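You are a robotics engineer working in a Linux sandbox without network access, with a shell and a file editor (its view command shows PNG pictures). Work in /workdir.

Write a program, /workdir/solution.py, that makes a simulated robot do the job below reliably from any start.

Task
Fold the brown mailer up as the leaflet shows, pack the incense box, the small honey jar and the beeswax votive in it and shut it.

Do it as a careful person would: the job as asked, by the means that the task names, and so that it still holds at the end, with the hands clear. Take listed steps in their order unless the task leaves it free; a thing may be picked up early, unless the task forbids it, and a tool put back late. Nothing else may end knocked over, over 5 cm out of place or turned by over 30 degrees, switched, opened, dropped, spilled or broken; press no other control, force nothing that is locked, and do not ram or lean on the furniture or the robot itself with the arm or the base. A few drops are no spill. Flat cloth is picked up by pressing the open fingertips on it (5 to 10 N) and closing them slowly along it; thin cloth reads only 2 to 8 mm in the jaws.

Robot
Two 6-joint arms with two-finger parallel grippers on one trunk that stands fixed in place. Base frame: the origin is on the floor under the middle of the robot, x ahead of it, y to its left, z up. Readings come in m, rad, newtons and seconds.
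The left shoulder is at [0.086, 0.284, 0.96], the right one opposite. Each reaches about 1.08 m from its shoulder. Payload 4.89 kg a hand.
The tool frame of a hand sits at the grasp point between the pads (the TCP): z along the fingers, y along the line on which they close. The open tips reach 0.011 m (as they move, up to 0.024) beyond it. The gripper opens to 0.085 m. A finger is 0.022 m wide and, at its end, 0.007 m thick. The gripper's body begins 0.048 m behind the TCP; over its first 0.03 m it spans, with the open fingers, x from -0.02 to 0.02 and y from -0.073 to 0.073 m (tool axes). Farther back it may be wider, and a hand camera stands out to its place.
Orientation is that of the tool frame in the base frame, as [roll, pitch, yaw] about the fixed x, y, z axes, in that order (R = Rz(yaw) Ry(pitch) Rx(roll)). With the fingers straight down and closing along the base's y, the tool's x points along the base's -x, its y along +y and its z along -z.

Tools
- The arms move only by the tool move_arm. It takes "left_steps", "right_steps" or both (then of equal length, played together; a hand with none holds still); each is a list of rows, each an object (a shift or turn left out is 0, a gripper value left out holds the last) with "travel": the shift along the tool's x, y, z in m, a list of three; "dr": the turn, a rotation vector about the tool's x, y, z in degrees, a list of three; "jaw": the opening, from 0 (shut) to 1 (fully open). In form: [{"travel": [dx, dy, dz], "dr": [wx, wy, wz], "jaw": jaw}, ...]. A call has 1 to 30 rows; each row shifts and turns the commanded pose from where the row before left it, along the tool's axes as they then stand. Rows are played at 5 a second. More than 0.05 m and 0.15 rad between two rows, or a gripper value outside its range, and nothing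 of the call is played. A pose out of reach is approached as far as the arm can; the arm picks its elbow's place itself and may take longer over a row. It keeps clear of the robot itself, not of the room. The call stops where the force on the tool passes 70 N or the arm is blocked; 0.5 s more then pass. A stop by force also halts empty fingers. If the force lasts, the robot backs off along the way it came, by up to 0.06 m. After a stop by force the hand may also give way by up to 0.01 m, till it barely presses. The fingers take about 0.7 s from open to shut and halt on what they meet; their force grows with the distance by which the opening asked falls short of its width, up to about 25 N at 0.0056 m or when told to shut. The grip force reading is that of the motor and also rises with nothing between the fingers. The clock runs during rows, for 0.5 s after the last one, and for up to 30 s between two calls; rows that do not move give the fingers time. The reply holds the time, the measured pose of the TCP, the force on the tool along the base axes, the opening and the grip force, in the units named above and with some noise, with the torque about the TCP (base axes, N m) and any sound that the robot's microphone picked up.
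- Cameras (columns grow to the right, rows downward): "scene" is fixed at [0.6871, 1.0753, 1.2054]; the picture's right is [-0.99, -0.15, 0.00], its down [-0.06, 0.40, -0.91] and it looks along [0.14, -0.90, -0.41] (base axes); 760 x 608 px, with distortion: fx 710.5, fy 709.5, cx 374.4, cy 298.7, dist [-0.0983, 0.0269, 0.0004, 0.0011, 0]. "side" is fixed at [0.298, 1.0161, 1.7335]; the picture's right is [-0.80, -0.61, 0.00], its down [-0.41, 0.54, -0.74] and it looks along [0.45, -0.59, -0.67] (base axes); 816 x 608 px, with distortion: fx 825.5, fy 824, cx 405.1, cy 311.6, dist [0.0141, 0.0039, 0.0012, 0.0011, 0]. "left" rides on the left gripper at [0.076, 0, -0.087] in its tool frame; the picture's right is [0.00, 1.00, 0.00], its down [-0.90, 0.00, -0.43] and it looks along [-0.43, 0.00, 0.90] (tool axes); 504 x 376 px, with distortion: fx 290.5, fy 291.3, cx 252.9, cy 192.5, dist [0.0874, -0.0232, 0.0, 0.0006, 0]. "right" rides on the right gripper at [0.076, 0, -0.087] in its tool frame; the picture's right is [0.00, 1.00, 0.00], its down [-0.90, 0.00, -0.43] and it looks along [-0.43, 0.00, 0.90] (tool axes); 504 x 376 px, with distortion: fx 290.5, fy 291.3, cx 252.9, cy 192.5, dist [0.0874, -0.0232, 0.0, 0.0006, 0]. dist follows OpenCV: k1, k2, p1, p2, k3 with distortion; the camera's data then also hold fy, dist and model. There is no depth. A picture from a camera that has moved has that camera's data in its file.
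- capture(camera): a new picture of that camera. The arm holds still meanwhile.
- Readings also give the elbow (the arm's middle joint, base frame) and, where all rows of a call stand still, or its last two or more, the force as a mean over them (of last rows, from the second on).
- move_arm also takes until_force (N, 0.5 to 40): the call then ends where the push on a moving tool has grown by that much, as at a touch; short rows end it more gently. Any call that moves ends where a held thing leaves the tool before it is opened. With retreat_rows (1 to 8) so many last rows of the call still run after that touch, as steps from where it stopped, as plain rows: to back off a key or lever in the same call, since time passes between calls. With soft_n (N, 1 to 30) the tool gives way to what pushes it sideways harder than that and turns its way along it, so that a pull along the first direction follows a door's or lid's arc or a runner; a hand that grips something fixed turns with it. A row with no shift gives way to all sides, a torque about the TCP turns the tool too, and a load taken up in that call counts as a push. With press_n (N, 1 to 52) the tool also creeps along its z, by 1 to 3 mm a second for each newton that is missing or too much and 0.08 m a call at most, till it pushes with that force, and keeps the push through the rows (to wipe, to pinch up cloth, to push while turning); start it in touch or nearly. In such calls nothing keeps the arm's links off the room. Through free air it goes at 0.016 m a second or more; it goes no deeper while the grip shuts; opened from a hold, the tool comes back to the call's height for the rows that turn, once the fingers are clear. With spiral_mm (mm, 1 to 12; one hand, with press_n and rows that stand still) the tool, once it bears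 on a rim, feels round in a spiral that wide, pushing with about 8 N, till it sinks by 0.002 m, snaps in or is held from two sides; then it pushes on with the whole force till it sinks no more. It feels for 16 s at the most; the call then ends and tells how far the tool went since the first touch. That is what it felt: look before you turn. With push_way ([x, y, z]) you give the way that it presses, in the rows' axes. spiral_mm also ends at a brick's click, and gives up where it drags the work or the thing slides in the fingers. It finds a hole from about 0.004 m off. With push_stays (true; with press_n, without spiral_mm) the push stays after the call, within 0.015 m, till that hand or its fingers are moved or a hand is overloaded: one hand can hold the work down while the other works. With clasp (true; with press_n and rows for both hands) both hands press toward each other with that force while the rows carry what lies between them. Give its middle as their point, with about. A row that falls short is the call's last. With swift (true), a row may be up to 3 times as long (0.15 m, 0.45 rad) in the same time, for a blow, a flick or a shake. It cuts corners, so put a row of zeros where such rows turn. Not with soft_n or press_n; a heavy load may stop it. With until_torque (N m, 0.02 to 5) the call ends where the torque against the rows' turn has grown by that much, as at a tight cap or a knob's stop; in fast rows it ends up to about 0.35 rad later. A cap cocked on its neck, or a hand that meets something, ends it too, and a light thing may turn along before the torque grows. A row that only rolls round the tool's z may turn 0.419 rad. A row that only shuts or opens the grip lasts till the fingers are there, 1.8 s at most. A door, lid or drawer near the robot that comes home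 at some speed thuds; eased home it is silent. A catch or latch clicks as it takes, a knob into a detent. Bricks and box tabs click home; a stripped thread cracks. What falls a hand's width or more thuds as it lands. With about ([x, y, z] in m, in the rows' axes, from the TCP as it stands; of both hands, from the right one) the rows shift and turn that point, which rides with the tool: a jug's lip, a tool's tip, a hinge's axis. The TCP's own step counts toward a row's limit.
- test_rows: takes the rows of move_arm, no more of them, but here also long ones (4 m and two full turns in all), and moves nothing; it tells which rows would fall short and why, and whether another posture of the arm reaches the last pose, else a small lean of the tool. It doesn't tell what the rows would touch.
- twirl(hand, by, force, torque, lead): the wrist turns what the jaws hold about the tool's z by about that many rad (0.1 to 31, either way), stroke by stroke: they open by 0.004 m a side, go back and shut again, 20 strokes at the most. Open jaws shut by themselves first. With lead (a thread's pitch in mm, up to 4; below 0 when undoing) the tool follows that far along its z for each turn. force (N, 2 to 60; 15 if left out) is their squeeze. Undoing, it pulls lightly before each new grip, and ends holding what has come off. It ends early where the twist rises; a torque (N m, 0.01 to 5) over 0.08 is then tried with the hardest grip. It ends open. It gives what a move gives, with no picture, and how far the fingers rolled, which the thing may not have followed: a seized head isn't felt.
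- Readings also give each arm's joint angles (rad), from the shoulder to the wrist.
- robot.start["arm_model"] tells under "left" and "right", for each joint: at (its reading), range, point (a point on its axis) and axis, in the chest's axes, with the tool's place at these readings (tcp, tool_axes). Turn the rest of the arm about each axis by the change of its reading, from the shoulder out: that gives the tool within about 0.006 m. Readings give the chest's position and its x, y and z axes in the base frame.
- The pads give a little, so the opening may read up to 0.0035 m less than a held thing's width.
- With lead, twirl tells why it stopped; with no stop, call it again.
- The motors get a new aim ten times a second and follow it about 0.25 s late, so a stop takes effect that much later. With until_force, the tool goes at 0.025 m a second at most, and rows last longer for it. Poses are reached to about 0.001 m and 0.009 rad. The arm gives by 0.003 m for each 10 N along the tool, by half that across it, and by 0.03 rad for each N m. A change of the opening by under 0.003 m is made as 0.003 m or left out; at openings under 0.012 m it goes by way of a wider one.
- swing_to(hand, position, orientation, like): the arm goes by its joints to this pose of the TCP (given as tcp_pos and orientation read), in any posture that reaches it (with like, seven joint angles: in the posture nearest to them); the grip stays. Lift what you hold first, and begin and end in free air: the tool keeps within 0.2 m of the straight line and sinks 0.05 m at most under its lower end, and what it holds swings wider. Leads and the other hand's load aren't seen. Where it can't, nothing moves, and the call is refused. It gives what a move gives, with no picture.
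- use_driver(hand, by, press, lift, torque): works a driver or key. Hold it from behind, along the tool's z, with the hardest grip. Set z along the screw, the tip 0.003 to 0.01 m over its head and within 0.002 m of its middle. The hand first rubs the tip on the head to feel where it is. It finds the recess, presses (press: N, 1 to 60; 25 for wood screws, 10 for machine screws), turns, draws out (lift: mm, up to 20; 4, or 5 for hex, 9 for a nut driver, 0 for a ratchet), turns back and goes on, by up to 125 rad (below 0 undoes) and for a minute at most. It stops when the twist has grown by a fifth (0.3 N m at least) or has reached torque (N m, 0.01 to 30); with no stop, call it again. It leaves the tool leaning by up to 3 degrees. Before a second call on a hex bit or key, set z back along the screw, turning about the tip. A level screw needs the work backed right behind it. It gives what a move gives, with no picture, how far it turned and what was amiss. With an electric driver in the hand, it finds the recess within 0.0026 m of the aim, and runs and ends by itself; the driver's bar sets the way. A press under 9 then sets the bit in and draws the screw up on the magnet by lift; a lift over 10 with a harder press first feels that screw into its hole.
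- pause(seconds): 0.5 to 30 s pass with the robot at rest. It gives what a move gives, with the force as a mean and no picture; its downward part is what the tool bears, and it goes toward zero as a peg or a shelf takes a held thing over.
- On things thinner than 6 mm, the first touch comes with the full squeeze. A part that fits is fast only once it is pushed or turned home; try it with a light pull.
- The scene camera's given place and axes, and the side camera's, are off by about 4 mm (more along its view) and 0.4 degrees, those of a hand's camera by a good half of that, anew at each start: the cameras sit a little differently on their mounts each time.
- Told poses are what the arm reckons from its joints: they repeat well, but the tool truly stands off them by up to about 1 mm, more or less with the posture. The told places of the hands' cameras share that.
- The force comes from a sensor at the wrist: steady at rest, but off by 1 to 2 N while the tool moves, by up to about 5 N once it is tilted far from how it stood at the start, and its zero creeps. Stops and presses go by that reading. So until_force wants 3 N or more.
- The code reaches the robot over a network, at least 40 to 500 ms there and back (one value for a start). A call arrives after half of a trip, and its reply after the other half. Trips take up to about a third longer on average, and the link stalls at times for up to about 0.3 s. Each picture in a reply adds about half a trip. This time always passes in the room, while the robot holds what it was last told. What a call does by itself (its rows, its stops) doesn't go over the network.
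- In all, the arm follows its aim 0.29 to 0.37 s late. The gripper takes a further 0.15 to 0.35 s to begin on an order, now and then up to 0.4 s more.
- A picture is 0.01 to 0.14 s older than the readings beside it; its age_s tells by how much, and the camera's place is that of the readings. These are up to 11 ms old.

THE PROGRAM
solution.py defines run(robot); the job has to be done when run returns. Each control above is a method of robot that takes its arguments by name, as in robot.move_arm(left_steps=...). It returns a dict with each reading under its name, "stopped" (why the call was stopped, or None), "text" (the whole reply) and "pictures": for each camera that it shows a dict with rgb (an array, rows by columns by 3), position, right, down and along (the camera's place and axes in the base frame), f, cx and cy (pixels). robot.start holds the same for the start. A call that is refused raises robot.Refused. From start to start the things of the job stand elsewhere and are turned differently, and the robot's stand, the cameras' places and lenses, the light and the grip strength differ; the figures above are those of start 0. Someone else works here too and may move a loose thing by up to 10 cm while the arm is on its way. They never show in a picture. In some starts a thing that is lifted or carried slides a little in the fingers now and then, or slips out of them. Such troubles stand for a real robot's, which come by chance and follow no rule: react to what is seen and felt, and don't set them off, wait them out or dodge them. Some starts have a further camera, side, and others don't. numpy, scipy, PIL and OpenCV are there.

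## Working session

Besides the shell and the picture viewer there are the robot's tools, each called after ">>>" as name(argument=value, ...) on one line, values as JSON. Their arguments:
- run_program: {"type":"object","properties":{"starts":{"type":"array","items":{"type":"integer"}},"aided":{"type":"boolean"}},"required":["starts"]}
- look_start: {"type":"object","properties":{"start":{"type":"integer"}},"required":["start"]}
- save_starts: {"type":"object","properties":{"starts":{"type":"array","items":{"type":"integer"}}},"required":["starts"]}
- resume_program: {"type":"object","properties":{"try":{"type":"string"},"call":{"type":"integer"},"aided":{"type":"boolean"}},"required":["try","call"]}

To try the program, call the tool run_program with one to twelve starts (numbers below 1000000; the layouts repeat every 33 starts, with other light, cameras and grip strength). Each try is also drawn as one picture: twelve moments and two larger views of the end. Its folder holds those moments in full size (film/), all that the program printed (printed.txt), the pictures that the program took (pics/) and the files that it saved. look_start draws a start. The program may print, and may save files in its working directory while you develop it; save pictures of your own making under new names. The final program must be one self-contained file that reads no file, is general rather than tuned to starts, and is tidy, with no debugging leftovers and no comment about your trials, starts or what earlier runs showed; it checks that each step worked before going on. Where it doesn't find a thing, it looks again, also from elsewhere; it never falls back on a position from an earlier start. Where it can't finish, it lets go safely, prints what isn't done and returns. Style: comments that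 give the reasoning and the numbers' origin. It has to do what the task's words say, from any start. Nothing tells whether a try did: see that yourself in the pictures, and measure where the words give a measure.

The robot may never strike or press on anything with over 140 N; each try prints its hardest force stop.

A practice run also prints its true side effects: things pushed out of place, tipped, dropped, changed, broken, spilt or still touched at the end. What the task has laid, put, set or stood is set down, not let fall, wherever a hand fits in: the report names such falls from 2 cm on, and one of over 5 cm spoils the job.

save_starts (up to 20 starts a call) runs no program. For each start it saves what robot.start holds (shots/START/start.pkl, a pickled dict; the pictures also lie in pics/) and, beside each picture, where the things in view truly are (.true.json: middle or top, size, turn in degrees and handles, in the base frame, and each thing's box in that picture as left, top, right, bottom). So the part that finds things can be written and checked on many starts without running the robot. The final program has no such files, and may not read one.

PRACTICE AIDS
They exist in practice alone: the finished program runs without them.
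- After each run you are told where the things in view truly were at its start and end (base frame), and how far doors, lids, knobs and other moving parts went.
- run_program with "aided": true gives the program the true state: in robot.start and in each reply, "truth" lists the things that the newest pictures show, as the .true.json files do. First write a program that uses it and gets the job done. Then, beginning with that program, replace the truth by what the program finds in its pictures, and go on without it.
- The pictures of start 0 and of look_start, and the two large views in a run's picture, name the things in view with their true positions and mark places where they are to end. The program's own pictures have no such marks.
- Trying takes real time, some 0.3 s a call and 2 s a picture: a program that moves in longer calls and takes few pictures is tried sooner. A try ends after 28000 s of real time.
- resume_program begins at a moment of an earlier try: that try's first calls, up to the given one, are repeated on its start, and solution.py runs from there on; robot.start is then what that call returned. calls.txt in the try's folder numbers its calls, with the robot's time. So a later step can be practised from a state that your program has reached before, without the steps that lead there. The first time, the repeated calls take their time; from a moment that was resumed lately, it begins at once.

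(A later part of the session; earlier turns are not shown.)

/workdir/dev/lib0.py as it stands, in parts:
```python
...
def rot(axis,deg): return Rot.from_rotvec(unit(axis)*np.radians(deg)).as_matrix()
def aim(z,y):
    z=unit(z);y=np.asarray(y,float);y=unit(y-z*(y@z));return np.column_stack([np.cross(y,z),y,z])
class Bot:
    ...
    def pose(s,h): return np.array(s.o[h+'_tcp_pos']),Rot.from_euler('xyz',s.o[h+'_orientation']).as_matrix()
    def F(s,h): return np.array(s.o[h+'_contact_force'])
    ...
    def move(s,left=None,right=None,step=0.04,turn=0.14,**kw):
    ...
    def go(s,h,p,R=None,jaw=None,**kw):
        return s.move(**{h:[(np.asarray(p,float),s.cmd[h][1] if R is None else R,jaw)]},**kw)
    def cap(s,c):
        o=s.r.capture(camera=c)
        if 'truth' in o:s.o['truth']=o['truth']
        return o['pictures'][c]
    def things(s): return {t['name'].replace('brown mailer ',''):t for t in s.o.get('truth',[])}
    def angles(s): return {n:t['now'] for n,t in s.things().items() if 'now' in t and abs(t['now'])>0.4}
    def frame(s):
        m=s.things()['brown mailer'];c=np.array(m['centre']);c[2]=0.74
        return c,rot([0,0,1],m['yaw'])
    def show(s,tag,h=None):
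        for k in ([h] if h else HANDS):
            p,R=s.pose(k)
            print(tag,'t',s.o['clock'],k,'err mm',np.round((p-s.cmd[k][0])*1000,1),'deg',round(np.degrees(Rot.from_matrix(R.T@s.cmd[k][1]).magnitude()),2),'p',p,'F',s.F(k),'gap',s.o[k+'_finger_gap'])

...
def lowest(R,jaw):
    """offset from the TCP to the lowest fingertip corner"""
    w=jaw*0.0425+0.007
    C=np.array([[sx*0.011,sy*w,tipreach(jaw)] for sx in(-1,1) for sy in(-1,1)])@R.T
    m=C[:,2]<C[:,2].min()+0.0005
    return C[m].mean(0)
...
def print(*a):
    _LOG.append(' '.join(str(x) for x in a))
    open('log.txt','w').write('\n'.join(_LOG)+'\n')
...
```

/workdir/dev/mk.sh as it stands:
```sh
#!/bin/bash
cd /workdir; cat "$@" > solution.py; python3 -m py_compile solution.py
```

>>> run_program(starts=[29], aided=true)

```text
start 29: the program ran to its end; ended at 66 s after 26 calls; force stops 0; side effects: gift is still touched; picture: runs/008_start29/film.png
truly, at the start (base frame, m): brown mailer middle [0.728, 0.15, 0.741], turned -87.0 degrees; incense box middle [0.858, -0.131, 0.753], turned -126.0 degrees; brown mailer inside top [0.732, 0.15, 0.743], turned -87.0 degrees; small honey jar middle [1.014, 0.314, 0.759], turned -75.0 degrees; beeswax votive middle [0.815, 0.362, 0.756], turned 113.0 degrees; brown mailer left front ear middle [0.641, 0.269, 0.741], turned to -0.0 degrees (shut 90.0, open 0.0); brown mailer left inner wall middle [0.719, 0.351, 0.741], turned to 0.0 degrees (shut 90.0, open 0.0); brown mailer left wall top middle [0.72, 0.318, 0.741], turned to 0.0 degrees (shut 90.0, open 0.0); brown mailer left outer wall middle [0.722, 0.284, 0.741], turned to -0.0 degrees (shut 90.0, open 0.0); brown mailer front wall middle [0.645, 0.146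, 0.741], turned to -0.0 degrees (shut 90.0, open 0.0); brown mailer right inner wall middle [0.737, -0.051, 0.741], turned to 0.0 degrees (shut 90.0, open 0.0); brown mailer left back ear middle [0.804, 0.276, 0.741], turned to 0.0 degrees (shut 90.0, open 0.0); brown mailer right front ear middle [0.652, 0.023, 0.741], turned to -0.0 degrees (shut 90.0, open 0.0); brown mailer right wall top middle [0.736, -0.018, 0.741], turned to 0.0 degrees (shut 90.0, open 0.0); brown mailer right outer wall middle [0.734, 0.016, 0.741], turned to -0.0 degrees (shut 90.0, open 0.0); brown mailer back wall middle [0.811, 0.154, 0.741], turned to -0.0 degrees (shut 90.0, open 0.0)
truly, at the end (base frame, m): brown mailer middle [0.701, 0.151, 0.741], turned -95.0 degrees; incense box middle [0.858, -0.131, 0.753], turned -126.0 degrees; brown mailer inside top [0.705, 0.15, 0.743], turned -95.0 degrees; small honey jar middle [1.014, 0.314, 0.759], turned -75.0 degrees; beeswax votive middle [0.815, 0.362, 0.756], turned 113.0 degrees; brown mailer front wall middle [0.618, 0.158, 0.744], turned to 4.9 degrees (shut 90.0, open 0.0); brown mailer right outer wall middle [0.688, 0.017, 0.742], turned to 0.0 degrees (shut 90.0, open 0.0); brown mailer right back ear middle [0.771, 0.021, 0.742], turned to 0.0 degrees (shut 90.0, open 0.0); brown mailer back wall middle [0.783, 0.143, 0.742], turned to 0.0 degrees (shut 90.0, open 0.0); brown mailer left front ear middle [0.631, 0.281, 0.744], turned to 0.0 degrees (shut 90.0, open 0.0); brown mailer right wall top middle [0.685, -0.016, 0.742], turned to -0.0 degrees (shut 90.0, open 0.0); brown mailer right front ear middle [0.608, 0.036, 0.744], turned to 0.0 degrees (shut 90.0, open 0.0); brown mailer left outer wall middle [0.713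, 0.284, 0.742], turned to 0.0 degrees (shut 90.0, open 0.0); brown mailer right inner wall middle [0.682, -0.05, 0.742], turned to -0.0 degrees (shut 90.0, open 0.0); brown mailer left wall top middle [0.716, 0.318, 0.742], turned to 0.0 degrees (shut 90.0, open 0.0); brown mailer right lid wing middle [0.854, 0.022, 0.742], turned to 0.0 degrees (shut 90.0, open 0.0)
truly, parts that move: brown mailer left front ear turns from 90 (shut) to 0 (open) degrees: -0 at the start, -0 to -0 on the way, 0 at the end; brown mailer left inner wall turns from 90 (shut) to 0 (open) degrees: 0 at the start, 0 to 0 on the way, 0 at the end; brown mailer left wall top turns from 90 (shut) to 0 (open) degrees: 0 at the start, 0 to 0 on the way, 0 at the end; brown mailer left outer wall turns from 90 (shut) to 0 (open) degrees: -0 at the start, -0 to 0.1 on the way, 0 at the end; brown mailer front wall turns from 90 (shut) to 0 (open) degrees: -0 at the start, -0 to 22.1 on the way, 4.9 at the end; brown mailer right inner wall turns from 90 (shut) to 0 (open) degrees: 0 at the start, 0 to 0 on the way, -0 at the end; brown mailer left back ear turns from 90 (shut) to 0 (open) degrees: 0 at the start, 0 to 0 on the way, 0 at the end; brown mailer right front ear turns from 90 (shut) to 0 (open) degrees: -0 at the start, -0 to -0 on the way, 0 at the end
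```

```bash
cd /workdir; d=$(ls -d runs/* | tail -1); cat $d/log.txt | cut -c1-200
```

```text
press t 6.5 right err mm [0. 0. 0.] deg 0.0 p [0.7913 0.0914 0.7656] F [ 1.3 -0.4  5.1] gap 0.0517
drag t 9.2 right err mm [0. 0. 0.] deg 0.0 p [0.7077 0.0864 0.7655] F [ 3.3 -0.6  4.4] gap 0.0517
press t 11.3 right err mm [0. 0. 0.] deg 0.0 p [0.7078 0.0863 0.7653] F [ 1.1 -2.3 14.4] gap 0.0532
[0.692 0.151 0.74 ] {'name': 'brown mailer', 'centre': [0.692, 0.151, 0.741], 'size': [0.206, 0.105, 0.003], 'yaw': -92.0, 'tilt': 0, 'foot_top_z': [0.74, 0.743]}
stopped: stopped in row 20 (right hand): the held thing left the tool; the commanded pose is now th
under t 16.8 left err mm [0. 0. 0.] deg 0.0 p [0.5653 0.2071 0.7468] F [-1.3 -0.5  0. ] gap 0.0
a5 19.2 {'front wall': 4.5} F [-1.5362 -1.8547 -1.8   ] [0.697, 0.15, 0.741] 0
   back 20.9 {} F [ 1.139  -3.9627  6.4   ] [0.697, 0.15, 0.741] 0
a15 23.2 {'front wall': 12.1} F [-1.5257 -2.1546 -3.4   ] [0.697, 0.15, 0.742] 0
   back 24.9 {} F [-2.1834 -3.3783  6.2   ] [0.697, 0.15, 0.741] 0
a30 27.3 {'front wall': 22.1, 'back wall': 0.5} F [-2.2903 -3.1819 -3.8   ] [0.698, 0.151, 0.742] 0
   back 29.0 {'front wall': 2.7} F [-0.6891 -0.3242  1.8   ] [0.698, 0.151, 0.741] 0
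a60 31.3 {'front wall': 6.9} F [ 0.6821  0.5241 -0.4   ] [0.7, 0.15, 0.741] 0
   back 33.0 {'front wall': 6.9} F [0.7681 0.9274 0.1   ] [0.7, 0.15, 0.741] 0
a90 36.0 {'front wall': 7.2} F [ 0.796   0.1279 -0.3   ] [0.701, 0.151, 0.741] 0
   back 37.7 {'front wall': 7.2} F [-0.0314  0.8995 -0.2   ] [0.701, 0.151, 0.741] 0
a110 40.9 {'front wall': 5.2} F [ 0.3683  0.9134 -0.1   ] [0.701, 0.151, 0.741] 0
   back 42.6 {'front wall': 5.2} F [1.1713 0.8414 0.1   ] [0.701, 0.151, 0.741] 0
a130 45.9 {'front wall': 4.9} F [0.1824 0.5067 0.4   ] [0.701, 0.151, 0.741] 0
   back 47.6 {'front wall': 4.9} F [-0.0454  1.2992 -0.5   ] [0.701, 0.151, 0.741] 0
a150 51.8 {'front wall': 4.9} F [-0.2418  1.1923  0.3   ] [0.701, 0.151, 0.741] 0
   back 53.5 {'front wall': 4.9} F [-0.1453  1.2957  0.4   ] [0.701, 0.151, 0.741] 0
later 66.0 {'front wall': 4.9} F [0.0685 0.9029 0.4   ] [0.701, 0.151, 0.741] 0
```

```bash
cd /workdir && cat > dev/film.py <<'EOF'
import sys,glob,cv2,numpy as np
# film.py run kind idx... : montage of frames
d=sorted(glob.glob('/workdir/runs/'+sys.argv[1]+'*'))[-1]
kind=sys.argv[2]
fs=sorted(glob.glob(d+'/film/*.png')) if kind=='film' else sorted(glob.glob(d+f'/pics/*{kind}.png'))
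idx=[int(a) for a in sys.argv[3:]] or range(len(fs))
ims=[]
for i in idx:
    im=cv2.imread(fs[i]);im=cv2.resize(im,(640,int(640*im.shape[0]/im.shape[1])),interpolation=cv2.INTER_AREA if im.shape[1]>640 else cv2.INTER_CUBIC)
    cv2.putText(im,fs[i].split('/')[-1],(5,20),0,0.6,(0,255,255),2);ims.append(im)
H=max(i.shape[0] for i in ims);ims=[np.pad(i,((0,H-i.shape[0]),(0,0),(0,0))) for i in ims]
n=min(3,len(ims)) if len(ims)!=4 else 2
while len(ims)%n: ims.append(np.zeros_like(ims[0]))
cv2.imwrite('/workdir/tmp/a.png',np.vstack([np.hstack(ims[j:j+n]) for j in range(0,len(ims),n)]));print(len(fs))
EOF
python3 dev/film.py 008 film 2 3 4 5
```

```text
12
```

View /workdir/tmp/a.png

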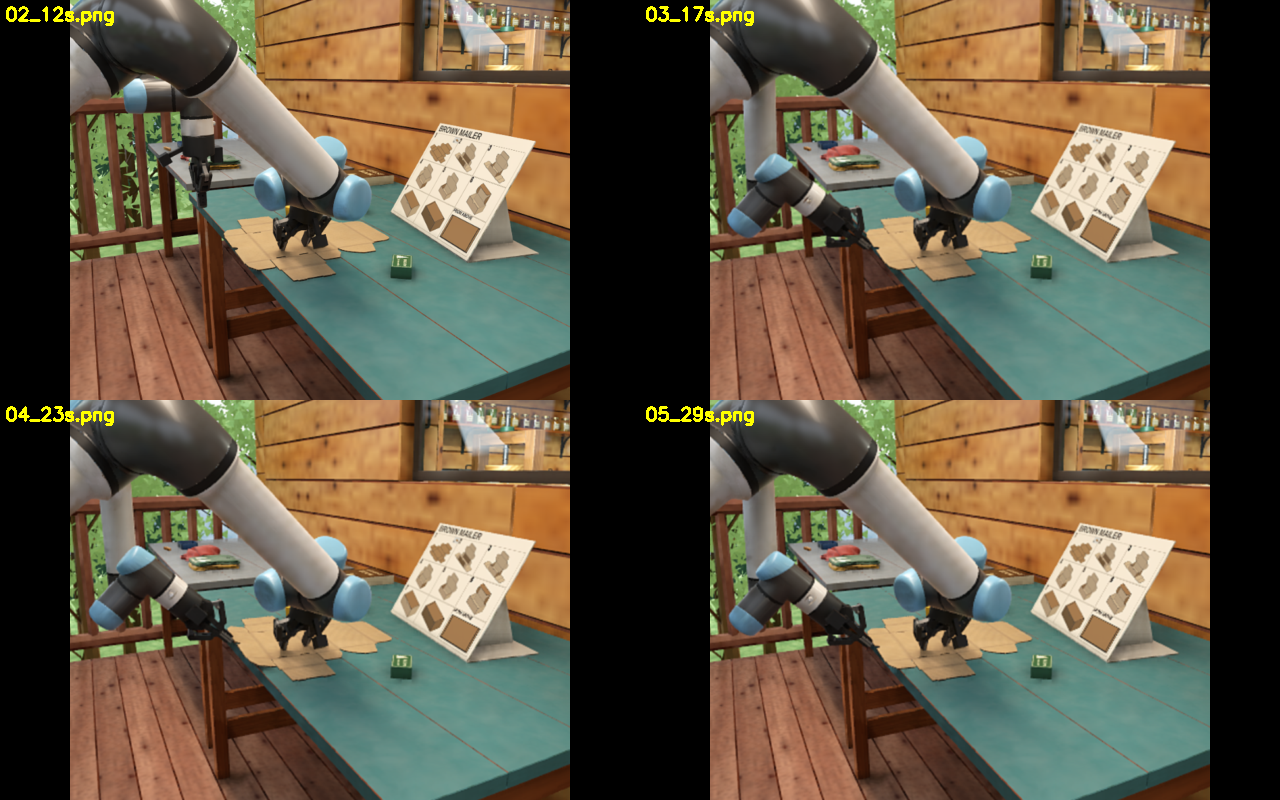

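```bash
cd /workdir && cat > dev/e4.py <<'EOF'
def run(robot):
    b=Bot(robot);c,M=b.frame()
    W=lambda x,y,z:c+M@np.array([x,y,z])/1000
    X,Y=M[:,0],M[:,1]
    RL=aim(-Z,-X);J=0.8
    pl=W(0,40,3)-lowest(RL,J)
    b.go('left',pl+Z*0.03,RL,J);b.go('left',pl+Z*0.003)
    for N,d in ((4,-25),(10,-25),(25,-25),(10,25),(10,-25)):
        b.move(left=[b.cmd['left']]*3,press_n=N);f=b.F('left');p0=b.pose('left')[0];c0=b.frame()[0]
        b.move(left=[(b.cmd['left'][0]+Y*d/1000,RL)],step=0.005 if d<0 else 0.025,press_n=N)
        print(N,f,b.F('left'),'hand',M.T@(b.pose('left')[0]-p0),'blank',M.T@(b.frame()[0]-c0),b.things()['brown mailer']['yaw'],b.pose('left')[0])
    for k in range(3):
        c,M=b.frame();X,Y=M[:,0],M[:,1]
        d=0.635-c[0]
        if abs(d)<0.006:break
        b.move(left=[(b.cmd['left'][0]+Y*d,RL)],step=0.01,press_n=20)
    c,M=b.frame();X,Y=M[:,0],M[:,1];print(c)
    b.go('left',b.cmd['left'][0]+Z*0.1)
    RH=rot(Y,35)@rot(X,-10)@aim(-Z,-X)
    ph=W(40,50,3)-lowest(RH,0)
    RF=rot(X,45)@aim(-Z,Y)
    off=np.array([0,0.007,0.0235])
    tip=lambda x,y,z,R=RF:W(x,y,z)-R@off
    b.move(left=[(tip(-30,-150,60),RF,0)])
    b.move(right=[(ph+Z*0.08,RH,0),(ph+Z*0.003,RH,0)])
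    b.move(right=[b.cmd['right']]*3,press_n=25,push_way=list(RH.T@-Z),push_stays=True);b.show('press','right')
    b.move(left=[(tip(-30,-150,-8),RF),(tip(-30,-100,-8),RF)]+[(tip(-30,-100,-8),RF)]*3);b.show('under','left')
    F0=b.F('left')
    def at(a,L=42):
        a=np.radians(a);return (tip(-30,-52.6-L*np.cos(a)-1.5*np.sin(a),1.5+L*np.sin(a)-1.5*np.cos(a)),RF)
    def rep(tag):
        print(tag,b.o['clock'],b.angles(),'F',M.T@(b.F('left')-F0),b.things()['brown mailer']['centre'],b.things()['brown mailer']['tilt'],b.things()['brown mailer']['yaw'])
    last=-5
    for a,back in ((15,-5),(40,0),(90,30),(110,50),(130,60),(150,80)):
        b.move(left=[at(x) for x in np.linspace(last,a,6)]+[at(a)]*3,step=0.02);rep(f'a{a}')
        b.move(left=[at(x) for x in np.linspace(a,back,4)],step=0.02);rep('   back');last=back
    b.cap('scene')
    robot.pause(seconds=10);b.move(left=[b.cmd['left']]);rep('later')
EOF
dev/mk.sh dev/lib0.py dev/kin0.py dev/e4.py
```

```text
(no output)
```

>>> run_program(starts=[29], aided=true)

```text
start 29: the program ran to its end; ended at 79 s after 34 calls; force stops 0; side effects: gift is still touched; picture: runs/009_start29/film.png
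truly, at the start (base frame, m): brown mailer middle [0.728, 0.15, 0.741], turned -87.0 degrees; incense box middle [0.858, -0.131, 0.753], turned -126.0 degrees; brown mailer inside top [0.732, 0.15, 0.743], turned -87.0 degrees; small honey jar middle [1.014, 0.314, 0.759], turned -75.0 degrees; beeswax votive middle [0.815, 0.362, 0.756], turned 113.0 degrees; brown mailer left front ear middle [0.641, 0.269, 0.741], turned to -0.0 degrees (shut 90.0, open 0.0); brown mailer left inner wall middle [0.719, 0.351, 0.741], turned to 0.0 degrees (shut 90.0, open 0.0); brown mailer left wall top middle [0.72, 0.318, 0.741], turned to 0.0 degrees (shut 90.0, open 0.0); brown mailer left outer wall middle [0.722, 0.284, 0.741], turned to -0.0 degrees (shut 90.0, open 0.0); brown mailer front wall middle [0.645, 0.146, 0.741], turned to -0.0 degrees (shut 90.0, open 0.0); brown mailer right inner wall middle [0.737, -0.051, 0.741], turned to 0.0 degrees (shut 90.0, open 0.0); brown mailer left back ear middle [0.804, 0.276, 0.741], turned to 0.0 degrees (shut 90.0, open 0.0); brown mailer right front ear middle [0.652, 0.023, 0.741], turned to -0.0 degrees (shut 90.0, open 0.0); brown mailer right wall top middle [0.736, -0.018, 0.741], turned to 0.0 degrees (shut 90.0, open 0.0); brown mailer right outer wall middle [0.734, 0.016, 0.741], turned to -0.0 degrees (shut 90.0, open 0.0); brown mailer back wall middle [0.811, 0.154, 0.741], turned to -0.0 degrees (shut 90.0, open 0.0)
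truly, at the end (base frame, m): brown mailer middle [0.65, 0.143, 0.741], turned -89.0 degrees; incense box middle [0.858, -0.131, 0.753], turned -126.0 degrees; brown mailer inside top [0.654, 0.143, 0.743], turned -89.0 degrees; small honey jar middle [1.014, 0.314, 0.759], turned -75.0 degrees; beeswax votive middle [0.815, 0.362, 0.756], turned 113.0 degrees; brown mailer front wall middle [0.588, 0.142, 0.77], turned to 70.8 degrees (shut 90.0, open 0.0); brown mailer back wall middle [0.733, 0.145, 0.742], turned to 0.0 degrees (shut 90.0, open 0.0); brown mailer right back ear middle [0.734, 0.022, 0.742], turned to 0.1 degrees (shut 90.0, open 0.0); brown mailer right outer wall middle [0.653, 0.009, 0.742], turned to 0.1 degrees (shut 90.0, open 0.0); brown mailer left front ear middle [0.585, 0.265, 0.769], turned to -0.6 degrees (shut 90.0, open 0.0); brown mailer right front ear middle [0.59, 0.019, 0.769], turned to -0.6 degrees (shut 90.0, open 0.0); brown mailer right wall top middle [0.653, -0.025, 0.742], turned to -0.0 degrees (shut 90.0, open 0.0); brown mailer lid middle [0.814, 0.146, 0.742], turned to -0.0 degrees (shut 90.0, open 0.0); brown mailer right lid wing middle [0.817, 0.032, 0.742], turned to 0.0 degrees (shut 90.0, open 0.0); brown mailer left outer wall middle [0.647, 0.277, 0.742], turned to 0.0 degrees (shut 90.0, open 0.0); brown mailer right inner wall middle [0.654, -0.058, 0.742], turned to -0.0 degrees (shut 90.0, open 0.0)
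truly, parts that move: brown mailer left front ear turns from 90 (shut) to 0 (open) degrees: -0 at the start, -0.6 to 0.1 on the way, -0.6 at the end; brown mailer left inner wall turns from 90 (shut) to 0 (open) degrees: 0 at the start, 0 to 0 on the way, -0 at the end; brown mailer left wall top turns from 90 (shut) to 0 (open) degrees: 0 at the start, 0 to 0 on the way, 0 at the end; brown mailer left outer wall turns from 90 (shut) to 0 (open) degrees: -0 at the start, -0 to 0.9 on the way, 0 at the end; brown mailer front wall turns from 90 (shut) to 0 (open) degrees: -0 at the start, -0 to 134.4 on the way, 70.8 at the end; brown mailer right inner wall turns from 90 (shut) to 0 (open) degrees: 0 at the start, 0 to 0 on the way, -0 at the end; brown mailer left back ear turns from 90 (shut) to 0 (open) degrees: 0 at the start, 0 to 0.1 on the way, 0.1 at the end; brown mailer right front ear turns from 90 (shut) to 0 (open) degrees: -0 at the start, -0.6 to -0 on the way, -0.6 at the end
```

```bash
cd /workdir; d=$(ls -d runs/* | tail -1); cat $d/log.txt | cut -c1-200
```

```text
4 [-1.2 -0.1  4. ] [ 1.1 -0.2  2.8] hand [ 0.0001 -0.0246  0.0002] blank [ 0.0002 -0.016   0.    ] -87.0 [0.7426 0.1509 0.7598]
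stopped: stopped in row 4 (left hand): the held thing left the tool; the commanded pose is now the 
10 [-2.   1.1 11. ] [-4.   0.3  9. ] hand [-0.0007 -0.0092  0.0027] blank [ 0.0015 -0.0091  0.    ] -87.0 [0.7334 0.1509 0.7621]
25 [-5.8  1.  22.6] [ 8.1 -0.3 22.4] hand [ 0.0001 -0.0192 -0.0012] blank [ 0.0001 -0.017   0.    ] -87.0 [0.7148 0.1493 0.7573]
10 [ 4.1 -0.4 10.3] [-3.7  0.  12.1] hand [ 0.0002  0.0222 -0.0013] blank [-0.     0.019  0.   ] -87.0 [0.7338 0.1505 0.7565]
10 [-4.1 -1.  10.7] [ 2.6 -0.6  8.7] hand [-0.0003 -0.0225 -0.0001] blank [-0.   -0.02  0.  ] -87.0 [0.7114 0.1498 0.7566]
[0.639 0.143 0.74 ]
stopped: stopped in row 3 (left hand): the held thing left the tool; the commanded pose is now the 
press t 36.9 right err mm [0. 0. 0.] deg 0.0 p [0.685  0.0968 0.7638] F [-3.1 -2.1 18.4] gap 0.0
under t 39.2 left err mm [-3.5  0.9 -0.2] deg 0.41 p [0.5125 0.1675 0.7435] F [-11.9   3.   -1. ] gap 0.0
a15 42.0 {'front wall': 9.7, 'back wall': 2.9, 'right outer wall': 0.5, 'left outer wall': 0.5} F [-0.9611 -3.0539  0.2   ] [0.65, 0.142, 0.744] 3 -88.0
   back 43.7 {'front wall': 4.6, 'right outer wall': 0.5, 'left outer wall': 0.5} F [-0.4828 -3.4795  1.    ] [0.65, 0.142, 0.742] 0 -89.0
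a40 46.4 {'front wall': 34.8, 'back wall': 0.9, 'right outer wall': 0.8, 'left outer wall': 0.8} F [3.111 2.04  1.5  ] [0.651, 0.142, 0.742] 1 -89.0
   back 48.1 {'front wall': 14.8, 'right outer wall': 0.8, 'left outer wall': 0.8} F [ 4.1917 11.196   1.    ] [0.651, 0.142, 0.741] 0 -89.0
a90 50.9 {'front wall': 66.4, 'back wall': 3.3, 'right outer wall': 0.9, 'left outer wall': 0.9} F [5.8117 5.8038 0.5   ] [0.651, 0.143, 0.745] 3 -89.0
   back 52.6 {'front wall': 32.3, 'right outer wall': 0.7, 'left outer wall': 0.7} F [ 4.6962 11.2697  0.6   ] [0.65, 0.143, 0.741] 0 -89.0
a110 55.3 {'front wall': 89.3, 'right outer wall': 0.7, 'left outer wall': 0.7} F [5.6643 6.8129 2.4   ] [0.65, 0.143, 0.741] 0 -89.0
   back 57.0 {'front wall': 46.6, 'right outer wall': 0.7, 'left outer wall': 0.7} F [ 4.0866 11.1013  0.9   ] [0.65, 0.143, 0.741] 0 -89.0
a130 59.7 {'front wall': 110.6, 'right outer wall': 0.7, 'left outer wall': 0.7} F [4.1873 7.2908 4.8   ] [0.65, 0.143, 0.741] 0 -89.0
   back 61.5 {'front wall': 57.1, 'right outer wall': 0.7, 'left outer wall': 0.7} F [ 4.7067 11.4694  1.1   ] [0.65, 0.143, 0.741] 0 -89.0
a150 64.2 {'front wall': 134.4} F [4.2401 6.3868 7.4   ] [0.65, 0.143, 0.741] 0 -89.0
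   back 65.9 {'front wall': 70.9, 'left front ear': -0.6, 'right front ear': -0.6} F [ 4.7119 11.5693  0.8   ] [0.65, 0.143, 0.741] 0 -89.0
later 78.3 {'front wall': 70.8, 'left front ear': -0.6, 'right front ear': -0.6} F [ 4.118  11.7005  1.1   ] [0.65, 0.143, 0.741] 0 -89.0
```

```bash
cd /workdir
cat > dev/core.py <<'EOF'
import numpy as np
import cv2
from scipy.spatial.transform import Rotation as Rot

HANDS = ("left", "right")
X, Y, Z = np.eye(3)


def unit(v):
    v = np.asarray(v, float)
    return v / np.linalg.norm(v)


def rot(axis, degrees):
    return Rot.from_rotvec(unit(axis) * np.radians(degrees)).as_matrix()


def aim(z, y):
    """Tool axes with the fingers along z, closing as nearly as may be along y."""
    z = unit(z)
    y = unit(np.asarray(y, float) - z * np.dot(y, z))
    return np.column_stack([np.cross(y, z), y, z])


def wrap(degrees):
    return (degrees + 180.0) % 360.0 - 180.0


def sind(a):
    return np.sin(np.radians(a))


def cosd(a):
    return np.cos(np.radians(a))


class Trouble(Exception):
    pass


UPPER_ARM, FOREARM, WRIST_OFFSET, WRIST_LINK, TOOL_LENGTH = 425.0, 392.0, 134.0, 100.0, 242.0
SHOULDER = np.array([60.0, 420.0, 960.0])
JOINT_LOW = np.array([-2.9, -1.6, 0.25, -1.1, 0.17, -2.98])
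JOINT_HIGH = np.array([2.9, 1.9, 2.8, 4.7, 2.9, 2.98])


def joints_for(hand, p, R):
    mirror = np.array([1.0, 1.0 if hand == "left" else -1.0, 1.0])
    x, z = mirror * R[:, 0], mirror * R[:, 2]
    wrist = mirror * p - z * TOOL_LENGTH - SHOULDER
    radius = np.hypot(wrist[0], wrist[1])
    if radius < WRIST_OFFSET + 20:
        return None
    heading = np.arctan2(wrist[1], wrist[0]) + np.arcsin(WRIST_OFFSET / radius)
    out = np.array([np.cos(heading), np.sin(heading), 0.0])
    across = np.array([-out[1], out[0], 0.0])
    pitch = np.arctan2(-z @ out, -z[2])
    link = out * np.cos(pitch) - Z * np.sin(pitch)
    far, high = (wrist - link * WRIST_LINK) @ out, (wrist - link * WRIST_LINK)[2]
    c = (far ** 2 + high ** 2 - UPPER_ARM ** 2 - FOREARM ** 2) / (2 * UPPER_ARM * FOREARM)
    if abs(c) > 1:
        return None
    elbow = np.arccos(c)
    shoulder = np.arctan2(far, high) - np.arctan2(FOREARM * np.sin(elbow), UPPER_ARM + FOREARM * c)
    return np.array([-heading, shoulder, elbow, (shoulder + elbow - pitch + 1.335) % (2 * np.pi) - 1.335,
                     np.arccos(np.clip(-z @ across, -1, 1)), np.arctan2(x @ np.cross(z, link), -x @ link)])


def reachable(hand, p, R):
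    q = joints_for(hand, p, R)
    return q is not None and bool(np.all((q > JOINT_LOW) & (q < JOINT_HIGH)))


def tip_reach(gap):
    """How far the tips stand beyond the TCP: they ride on 57 mm links."""
    return np.sqrt(57.0 ** 2 - (gap / 2 - 6.0) ** 2) - 33.3


def tip_corners(gap):
    """The corners of both fingertips, in the tool frame."""
    t = tip_reach(gap)
    return np.array([[sx * x, sy * y, t - back] for sx in (-1, 1) for sy in (-1, 1)
                     for x, y, back in ((8.5, gap / 2 + 7, 0), (11, gap / 2 + 7, 2), (7.5, gap / 2 + 13, 9))])


def touching(point, R, push, gap=0.0):
    """The TCP's place at which the middle of the tips lies over `point`, seen along `push`, and they just touch it."""
    push = unit(push)
    middle = R @ [0, 0, tip_reach(gap)]
    lead = np.max(tip_corners(gap) @ R.T @ push) - middle @ push
    return point - middle - push * lead


class Arms:
    def __init__(self, robot):
        self.robot = robot
        self.read = dict(robot.start)
        self.goal = {h: self.pose(h) for h in HANDS}
        self.gap = {h: min(85.0, self.opening(h)) for h in HANDS}

    def pose(self, hand):
        return (np.array(self.read[hand + "_tcp_pos"]) * 1000,
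                Rot.from_euler("xyz", self.read[hand + "_orientation"]).as_matrix())

    def force(self, hand):
        return np.array(self.read[hand + "_contact_force"])

    def opening(self, hand):
        return self.read[hand + "_finger_gap"] * 1000

    def _rows(self, paths, step, turn):
        """Cut equally long lists of (place, axes, gap) into poses that are one row apart."""
        rows = {h: [] for h in paths}
        last = {h: (*self.goal[h], self.gap[h]) for h in paths}
        for ways in zip(*paths.values()):
            legs = {}
            count = 1
            for h, way in zip(paths, ways):
                p, R, gap = (*way, None)[:3]
                spin = Rot.from_matrix(last[h][1].T @ R).as_rotvec()
                legs[h] = (np.asarray(p, float), spin, last[h][2] if gap is None else gap)
                count = max(count, np.linalg.norm(p - last[h][0]) / step, np.degrees(np.linalg.norm(spin)) / turn)
            count = int(np.ceil(count - 1e-6))
            for h, (p, spin, gap) in legs.items():
                p0, R0, gap0 = last[h]
                for k in np.arange(1, count + 1) / count:
                    rows[h].append((p0 + (p - p0) * k, R0 @ Rot.from_rotvec(spin * k).as_matrix(), gap0 + (gap - gap0) * k))
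                last[h] = rows[h][-1]
        return rows

    def move(self, paths, step=40.0, turn=8.0, **options):
        """Play the paths; True if they ran to their end, False if until_force ended them."""
        rows = self._rows(paths, step, turn)
        for h, poses in rows.items():
            for p, R, _ in poses:
                if not reachable(h, p, R):
                    raise Trouble(f"the {h} hand can't reach {np.round(p)} {np.round(R[:, 2], 2)} {joints_for(h, p, R)}")
        while any(rows.values()):
            steps = {}
            for h, poses in rows.items():
                p0, R0 = self.goal[h]
                steps[h + "_steps"] = []
                for p, R, gap in poses[:30]:
                    row = {"travel": (R0.T @ (p - p0) / 1000).tolist(),
                           "dr": Rot.from_matrix(R0.T @ R).as_rotvec(degrees=True).tolist()}
                    if abs(gap - self.gap[h]) > 1e-6:
                        row["jaw"] = float(np.clip(gap / 85, 0, 1))
                        self.gap[h] = gap
                    steps[h + "_steps"].append(row)
                    p0, R0 = p, R
                self.goal[h] = (p0, R0)
            self.read.update(self.robot.move_arm(**steps, **options))
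            stopped = self.read["stopped"]
            self.note(stopped)
            if stopped:
                for h in rows:
                    self.goal[h] = self.pose(h)
                if "as much as was asked" in stopped:
                    return False
                if "left the tool" not in stopped:
                    raise Trouble(stopped)
                raise Slip(stopped)
            for h in rows:
                off = np.linalg.norm(self.pose(h)[0] - self.goal[h][0])
                if off > 6 + 0.5 * np.linalg.norm(self.force(h)):
                    self.goal[h] = self.pose(h)
                    raise Trouble(f"the {h} hand ended {off:.0f} mm short")
            rows = {h: poses[30:] for h, poses in rows.items()}
        return True

    def note(self, stopped):
        pass

    def go(self, hand, p, R=None, gap=None, **options):
        return self.move({hand: [(p, self.goal[hand][1] if R is None else R, gap)]}, **options)

    def shift(self, hand, by, **options):
        return self.go(hand, self.goal[hand][0] + by, **options)

    def rest(self, hand, gap=None, rows=2):
        self.move({hand: [(*self.goal[hand], gap)] * rows})


class Slip(Trouble):
    pass


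# ---------------------------------------------------------------- the blank
CARD = 3.0
HALF_LENGTH, HALF_WIDTH, WALL, WALL_TOP, INNER, LID, FLAP = 103.2, 52.6, 61.0, 7.0, 60.0, 101.6, 55.3
EAR_HINGE, WING_HINGE = 99.8, 91.6


def _mirrored(half):
    return half + [(-x, y) for x, y in reversed(half)]


def _panels():
    """name: (parent, a point of the crease, its axis, outline), all as the blank lies flat."""
    back, lid, top = HALF_WIDTH + WALL, HALF_WIDTH + WALL + LID, HALF_LENGTH + WALL
    ear = [(EAR_HINGE, 55.3), (145, 55.3), (148.5, 59), (148.5, 96), (124, 110), (EAR_HINGE, 111.5)]
    wing = [(WING_HINGE, 116), (100, 117.5), (110, 121.5), (120, 128), (131, 139.5), (140, 152), (146, 163), (146, 186),
            (141, 194), (WING_HINGE, 211)]
    panels = {
        "base": (None, (0, 0), X, _mirrored([(HALF_LENGTH, -HALF_WIDTH), (HALF_LENGTH, HALF_WIDTH)])),
        "front wall": ("base", (0, -HALF_WIDTH), -X,
                       _mirrored([(0.1, -103), (7, -106), (10.5, -back), (100.5, -back), (100.5, -HALF_WIDTH)])),
        "back wall": ("base", (0, HALF_WIDTH), X, _mirrored([(100.5, HALF_WIDTH), (100.5, back)])),
        "lid": ("back wall", (0, back), X, _mirrored([(92.5, back), (92.5, lid)])),
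        "tuck flap": ("lid", (0, lid), X, _mirrored([(87.5, lid), (87.5, 251), (85.5, 260), (78, 268), (68, lid + FLAP)])),
    }
    for name, s in (("left ", -1), ("right ", 1)):
        def put(part, parent, x, outline):
            panels[name + part] = (parent, (s * x, 0), -s * Y, [(s * u, v) for u, v in outline])
        put("front ear", "front wall", EAR_HINGE, [(x, -y) for x, y in ear])
        put("back ear", "back wall", EAR_HINGE, ear)
        put("lid wing", "lid", WING_HINGE, wing)
        put("outer wall", "base", HALF_LENGTH, [(HALF_LENGTH, -53), (top + 1, -54), (top + 1, 54), (HALF_LENGTH, 53)])
        put("wall top", name + "outer wall", top, [(top, -50), (top + WALL_TOP, -50), (top + WALL_TOP, 50), (top, 50)])
        end = top + WALL_TOP + INNER
        put("inner wall", name + "wall top", top + WALL_TOP, [(top + WALL_TOP, -50), (end, -47), (end, 47), (top + WALL_TOP, 50)])
    return panels


PANELS = _panels()


def panel_frames(angles):
    """For each panel (R, t): the flat blank's point (x, y, 0) goes to R p + t in the mailer's frame, z = 0 on the table."""
    frames = {}
    for name, (parent, at, axis, _) in PANELS.items():
        if parent is None:
            frames[name] = (np.eye(3), Z * CARD / 2)
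            continue
        R, t = frames[parent]
        fold, at = rot(axis, angles.get(name, 0.0)), np.array([*at, 0.0])
        frames[name] = (R @ fold, t + R @ (at - fold @ at))
    return frames


class Place:
    """Where the mailer stands: x along its length, y toward the lid, the origin on the table under its middle."""

    def __init__(self, x, y, yaw, z=740.0):
        self.origin, self.yaw, self.R = np.array([x, y, z], float), yaw, rot(Z, yaw)

    def at(self, p):
        return self.origin + np.asarray(p, float) @ self.R.T

    def local(self, p):
        return (np.asarray(p, float) - self.origin) @ self.R

    def path(self, poses):
        return [(self.at(p), self.R @ R, *gap) for p, R, *gap in poses]
EOF
cat > dev/chk.py <<'EOF'
"""offline clearance checks and drawing"""
import numpy as np,cv2
def boxpts(lo,hi,d=4):
    ax=[np.linspace(a,b,max(2,int(np.ceil((b-a)/d))+1)) for a,b in zip(lo,hi)]
    G=np.stack(np.meshgrid(*ax,indexing='ij'),-1).reshape(-1,3)
    return G[((G==lo)|(G==hi)).any(1)]
def bar(a,b,w,hx,d=4):
    a,b=np.array(a,float),np.array(b,float);L=np.linalg.norm(b-a);u=(b-a)/L;n=np.array([-u[1],u[0]])
    P=boxpts([-hx,-w/2,-w/3],[hx,w/2,L+w/3],d);yz=a+P[:,1:2]*n+P[:,2:3]*u
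    return np.column_stack([P[:,0],yz])
def cyl(a,b,r,d=8):
    a,b=np.array(a,float),np.array(b,float);u=unit(b-a);n=unit(np.cross(u,[0.3,0.5,0.81]));m=np.cross(u,n)
    t=np.linspace(0,2*np.pi,int(2*np.pi*r/d),endpoint=False);ring=np.outer(np.cos(t),n)+np.outer(np.sin(t),m)
    out=[a+(b-a)*k+ring*r for k in np.linspace(0,1,int(np.linalg.norm(b-a)/d)+2)]
    out+=[e+ring*r*k for e in(a,b) for k in(0.3,0.65)]
    return np.vstack(out)
_H={}
def hand_parts(gap):
    gap=round(gap)
    if gap in _H:return _H[gap]
    t=tip_reach(gap);g=gap/2;drv=(np.interp(gap,[0,42,85],[57,64,64]),np.interp(gap,[0,42,85],[-66,-79,-92]))
    pad=boxpts([-11,g,t-37.5],[11,g+7,t],2);pad=pad[~((abs(pad[:,0])>9)&(pad[:,2]>t-1))]
    fing=np.vstack([pad,boxpts([-7.5,g+7,t-37.5],[7.5,g+13,t-8],2.5)])
    kn=np.vstack([bar((g+7,t-44),(g+23,t-49),13,13.5),bar((g+7,t-50),(13,-80),12,19.5),bar((g+23,t-50),drv,13,10),bar(drv,(32,-92),13,8)])
    mir=lambda P:np.vstack([P,P*[1,-1,1]])
    palm=np.vstack([boxpts([-15,-16,-70],[15,16,-48]),boxpts([-15,-40,-100],[15,40,-72])])
    parts={'f+':fing,'f-':fing*[1,-1,1],'knuckle':np.vstack([mir(kn),palm]),'body':cyl([0,0,-100],[0,0,-200],39),
           'block':boxpts([-55,-20,-122],[-30,20,-85],6),'cam':np.vstack([boxpts([66,-16,-116],[99,16,-84],6),boxpts([38,-8,-124],[66,8,-104],6)])}
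    _H[gap]=parts;return parts
def arm_pts(hand,p,R):
    q=joints_for(hand,p,R)
    if q is None:return None
    m=np.array([1,1 if hand=='left' else -1,1.]);hd=-q[0];r=np.array([np.cos(hd),np.sin(hd),0]);a=np.array([-r[1],r[0],0])
    d=lambda t:r*np.sin(t)+Z*np.cos(t)
    e=SHOULDER+425*d(q[1]);w=e+392*d(q[1]+q[2]);u=d(q[1]+q[2]-q[3]+np.pi/2);w1=w-a*134;w2=w1+u*100;z=m*R[:,2]
    return m*np.vstack([cyl(e-a*7,w-a*7,45,16),cyl(w+a*52,w-a*90,42,14),cyl(w1-u*58,w1+u*55,42,14),cyl(w2-z*58,w2+z*45,42,14)])
def hand_world(hand,p,R,gap):
    out={k:v@R.T+p for k,v in hand_parts(gap).items()}
    A=arm_pts(hand,p,R)
    if A is not None:out['arm']=A
    return out
def poly_sd(P,poly):
    poly=np.array(poly,float);a=poly;b=np.roll(poly,-1,0);e=b-a
    w=P[:,None]-a;t=np.clip((w*e).sum(-1)/(e*e).sum(-1),0,1);d=np.linalg.norm(w-t[...,None]*e,axis=-1).min(1)
    c=((a[:,1]>P[:,1:2])!=(b[:,1]>P[:,1:2]))&(P[:,0:1]<a[:,0]+(P[:,1:2]-a[:,1])*e[:,0]/np.where(e[:,1]==0,1e-9,e[:,1]))
    return np.where(c.sum(1)%2,-d,d)
def card_clear(parts,place,angles,lim=8):
    """distance of each hand part to each panel; negative = how deep the panel cuts in (in-plane)"""
    res={};fr=panel_frames(angles)
    for k,P in parts.items():
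        L=place.local(P)
        for n,(R,t) in fr.items():
            Q=(L-t)@R;poly=np.array(PANELS[n][3]);near=(abs(Q[:,2])<lim+30)&(Q[:,:2]>poly.min(0)-lim).all(1)&(Q[:,:2]<poly.max(0)+lim).all(1)
            if not near.any():continue
            Q=Q[near];s=poly_sd(Q[:,:2],poly);d=np.hypot(np.maximum(s,0),np.maximum(abs(Q[:,2])-1.5,0)).min()
            ins=Q[s<0,2]
            if d<2.5 and len(ins) and ins.min()<1.5 and ins.max()>-1.5:
                d=-min(ins.max()+1.5,1.5-ins.min(),-s[abs(Q[:,2])<4].min() if (abs(Q[:,2])<4).any() else 0)
            if d<lim:res[k,n]=d
    return res
def table_clear(parts,edge,lim=8):
    res={}
    for k,P in parts.items():
        dx,dz=edge-P[:,0],P[:,2]-740
        d=np.where((dx<0)&(dz<0),np.maximum(dx,dz),np.hypot(np.maximum(dx,0),np.maximum(dz,0))).min()
        if d<lim:res[k,'table']=d
    return res
def hands_clear(A,B):
    from scipy.spatial import cKDTree
    return cKDTree(np.vstack(list(A.values()))).query(np.vstack(list(B.values())))[0].min()
def report(tag,poses,place,angles,edge=600,lim=6):
    W={h:hand_world(h,*ps) for h,ps in poses.items()};s=tag+': '
    for h in W:
        r={**card_clear(W[h],place,angles,lim),**table_clear(W[h],edge,lim)};q=joints_for(h,*poses[h][:2])
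        s+=f"[{h[0]}{'' if reachable(h,*poses[h][:2]) else ' UNREACH'} q={np.round(q[2:],1) if q is not None else None}] "+' '.join(f"{k}/{n.replace('left ','L').replace('right ','R').replace(' wall','')}:{d:.0f}" for (k,n),d in r.items())+' '
    if len(W)==2:s+=f" hands {hands_clear(*W.values()):.0f}"
    print(s)
def draw(poses,place,angles,views=((0,0),(90,0),(0,90)),size=420,scale=1.0,centre=(0,0,70),edge=600):
    ims=[];fr=panel_frames(angles)
    for az,el in views:
        V=rot(X,el-90)@rot(Z,-az);im=np.full((size,size,3),255,np.uint8)
        pr=lambda L:(((L-centre)@V.T)[:,:2]*[scale,-scale]+size/2).round().astype(np.int32)
        cv2.polylines(im,[pr(place.local([[edge,-400,740],[edge,500,740],[1000,500,740],[1000,-400,740]]))],True,(160,160,0))
        for h,ps in poses.items():
            for k,P in hand_world(h,*ps).items():
                uv=pr(place.local(P));uv=uv[((uv>=0)&(uv<size)).all(1)];im[uv[:,1],uv[:,0]]=(200,0,0) if h=='left' else (0,0,200)
        for n,(R,t) in fr.items():
            cv2.polylines(im,[pr(np.column_stack([PANELS[n][3],np.zeros(len(PANELS[n][3]))])@R.T+t)],True,(0,110,0),1,cv2.LINE_AA)
        ims.append(im)
    return np.hstack(ims)
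EOF
cat > dev/dbg.py <<'EOF'


# ---------------------------------------------------------------- practice only
import builtins, traceback
np.set_printoptions(precision=1, suppress=True, linewidth=200)
_LOG = []
def log(*a):
    _LOG.append(' '.join(str(x) for x in a))
    open('log.txt', 'w').write('\n'.join(_LOG) + '\n')
def _note(self, stopped):
    self.calls = getattr(self, 'calls', 0) + 1
    extra = [l for l in self.read['text'].split('\n') if not l.startswith(('clock', 'left_', 'right_', 'chest', 'left joints', 'right joints', 'stops so', 'stopped'))]
    if extra: log('   text:', self.read['clock'], extra)
    if stopped and 'as much as was asked' not in stopped: log('   STOP:', self.read['clock'], stopped)
Arms.note = _note
def things(a): return {t['name'].replace('brown mailer ', ''): t for t in a.read.get('truth', [])}
def short(n): return n.replace('left ', 'L').replace('right ', 'R').replace(' wall', '').replace('lid ', '').replace('front ear', 'fe').replace('back ear', 'be').replace('wall ', '')
def true_angles(a): return {n: t['now'] for n, t in things(a).items() if 'now' in t}
def true_place(a):
    T = things(a); m = T['brown mailer']; yaw = m['yaw']
    return Place(m['centre'][0] * 1000, m['centre'][1] * 1000, yaw)
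def state(a, tag, *hands):
    T = things(a); m = T.get('brown mailer')
    s = f"{tag} t={a.read['clock']} "
    if m: s += f"box {[round(v * 1000) for v in m['centre']]} {m['yaw']:.0f}" + (f" tilt {m['tilt']}" if m['tilt'] else '') + ' '
    s += ' '.join(f"{short(n)}={v:.0f}" for n, v in sorted(true_angles(a).items()) if abs(v) >= 1.5)
    for h in hands: s += f" | {h[0]} F{a.force(h)} e{a.pose(h)[0] - a.goal[h][0]} g{a.opening(h):.1f}"
    log(s)
def snap(a, *cams):
    for c in cams:
        o = a.robot.capture(camera=c)
        if 'truth' in o: a.read['truth'] = o['truth']
    return o['pictures'][c]
def run(robot):
    try:
        main(robot)
    except Exception:
        log(traceback.format_exc()[-700:])
EOF
cat > dev/e5.py <<'EOF'
def press(a,h,point,R,gap,depth):
    p=touching(point,R,-Z,gap)
    a.move({h:[(p+Z*40,R,gap),(p+Z*4,R,gap)]})
    a.go(h,p-Z*depth,step=3)
def main(robot):
    a=Arms(robot);P=true_place(a)
    var={728:0,787:1,769:2}[round(P.origin[0])]
    h='left'
    tests={0:[((0,0),80,4,0),((0,0),80,9,0)],1:[((0,83),80,4,0),((0,83),80,2,0)],2:[((-135,0),75,4,90),((-135,0),0,4,90)]}[var]
    for (x,y),gap,depth,yaw in tests:
        P=true_place(a)
        R=P.R@rot(Z,yaw)@aim(-Z,-X)
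        press(a,h,P.at([x,y,3]),R,gap,depth);state(a,'pressed',h)
        for d in (20,-20):
            p0=a.goal[h][0]
            try:a.move({h:[(p0,rot(Z,d)@a.goal[h][1])]},turn=4)
            except Slip:pass
            state(a,f'turn {d}',h);log(a.read[h+'_torque'])
        try:a.shift(h,Z*30)
        except Slip:a.shift(h,Z*30)
        state(a,'up',h)
EOF
dev/mk.sh dev/core.py dev/dbg.py dev/e5.py
```

```text
(no output)
```

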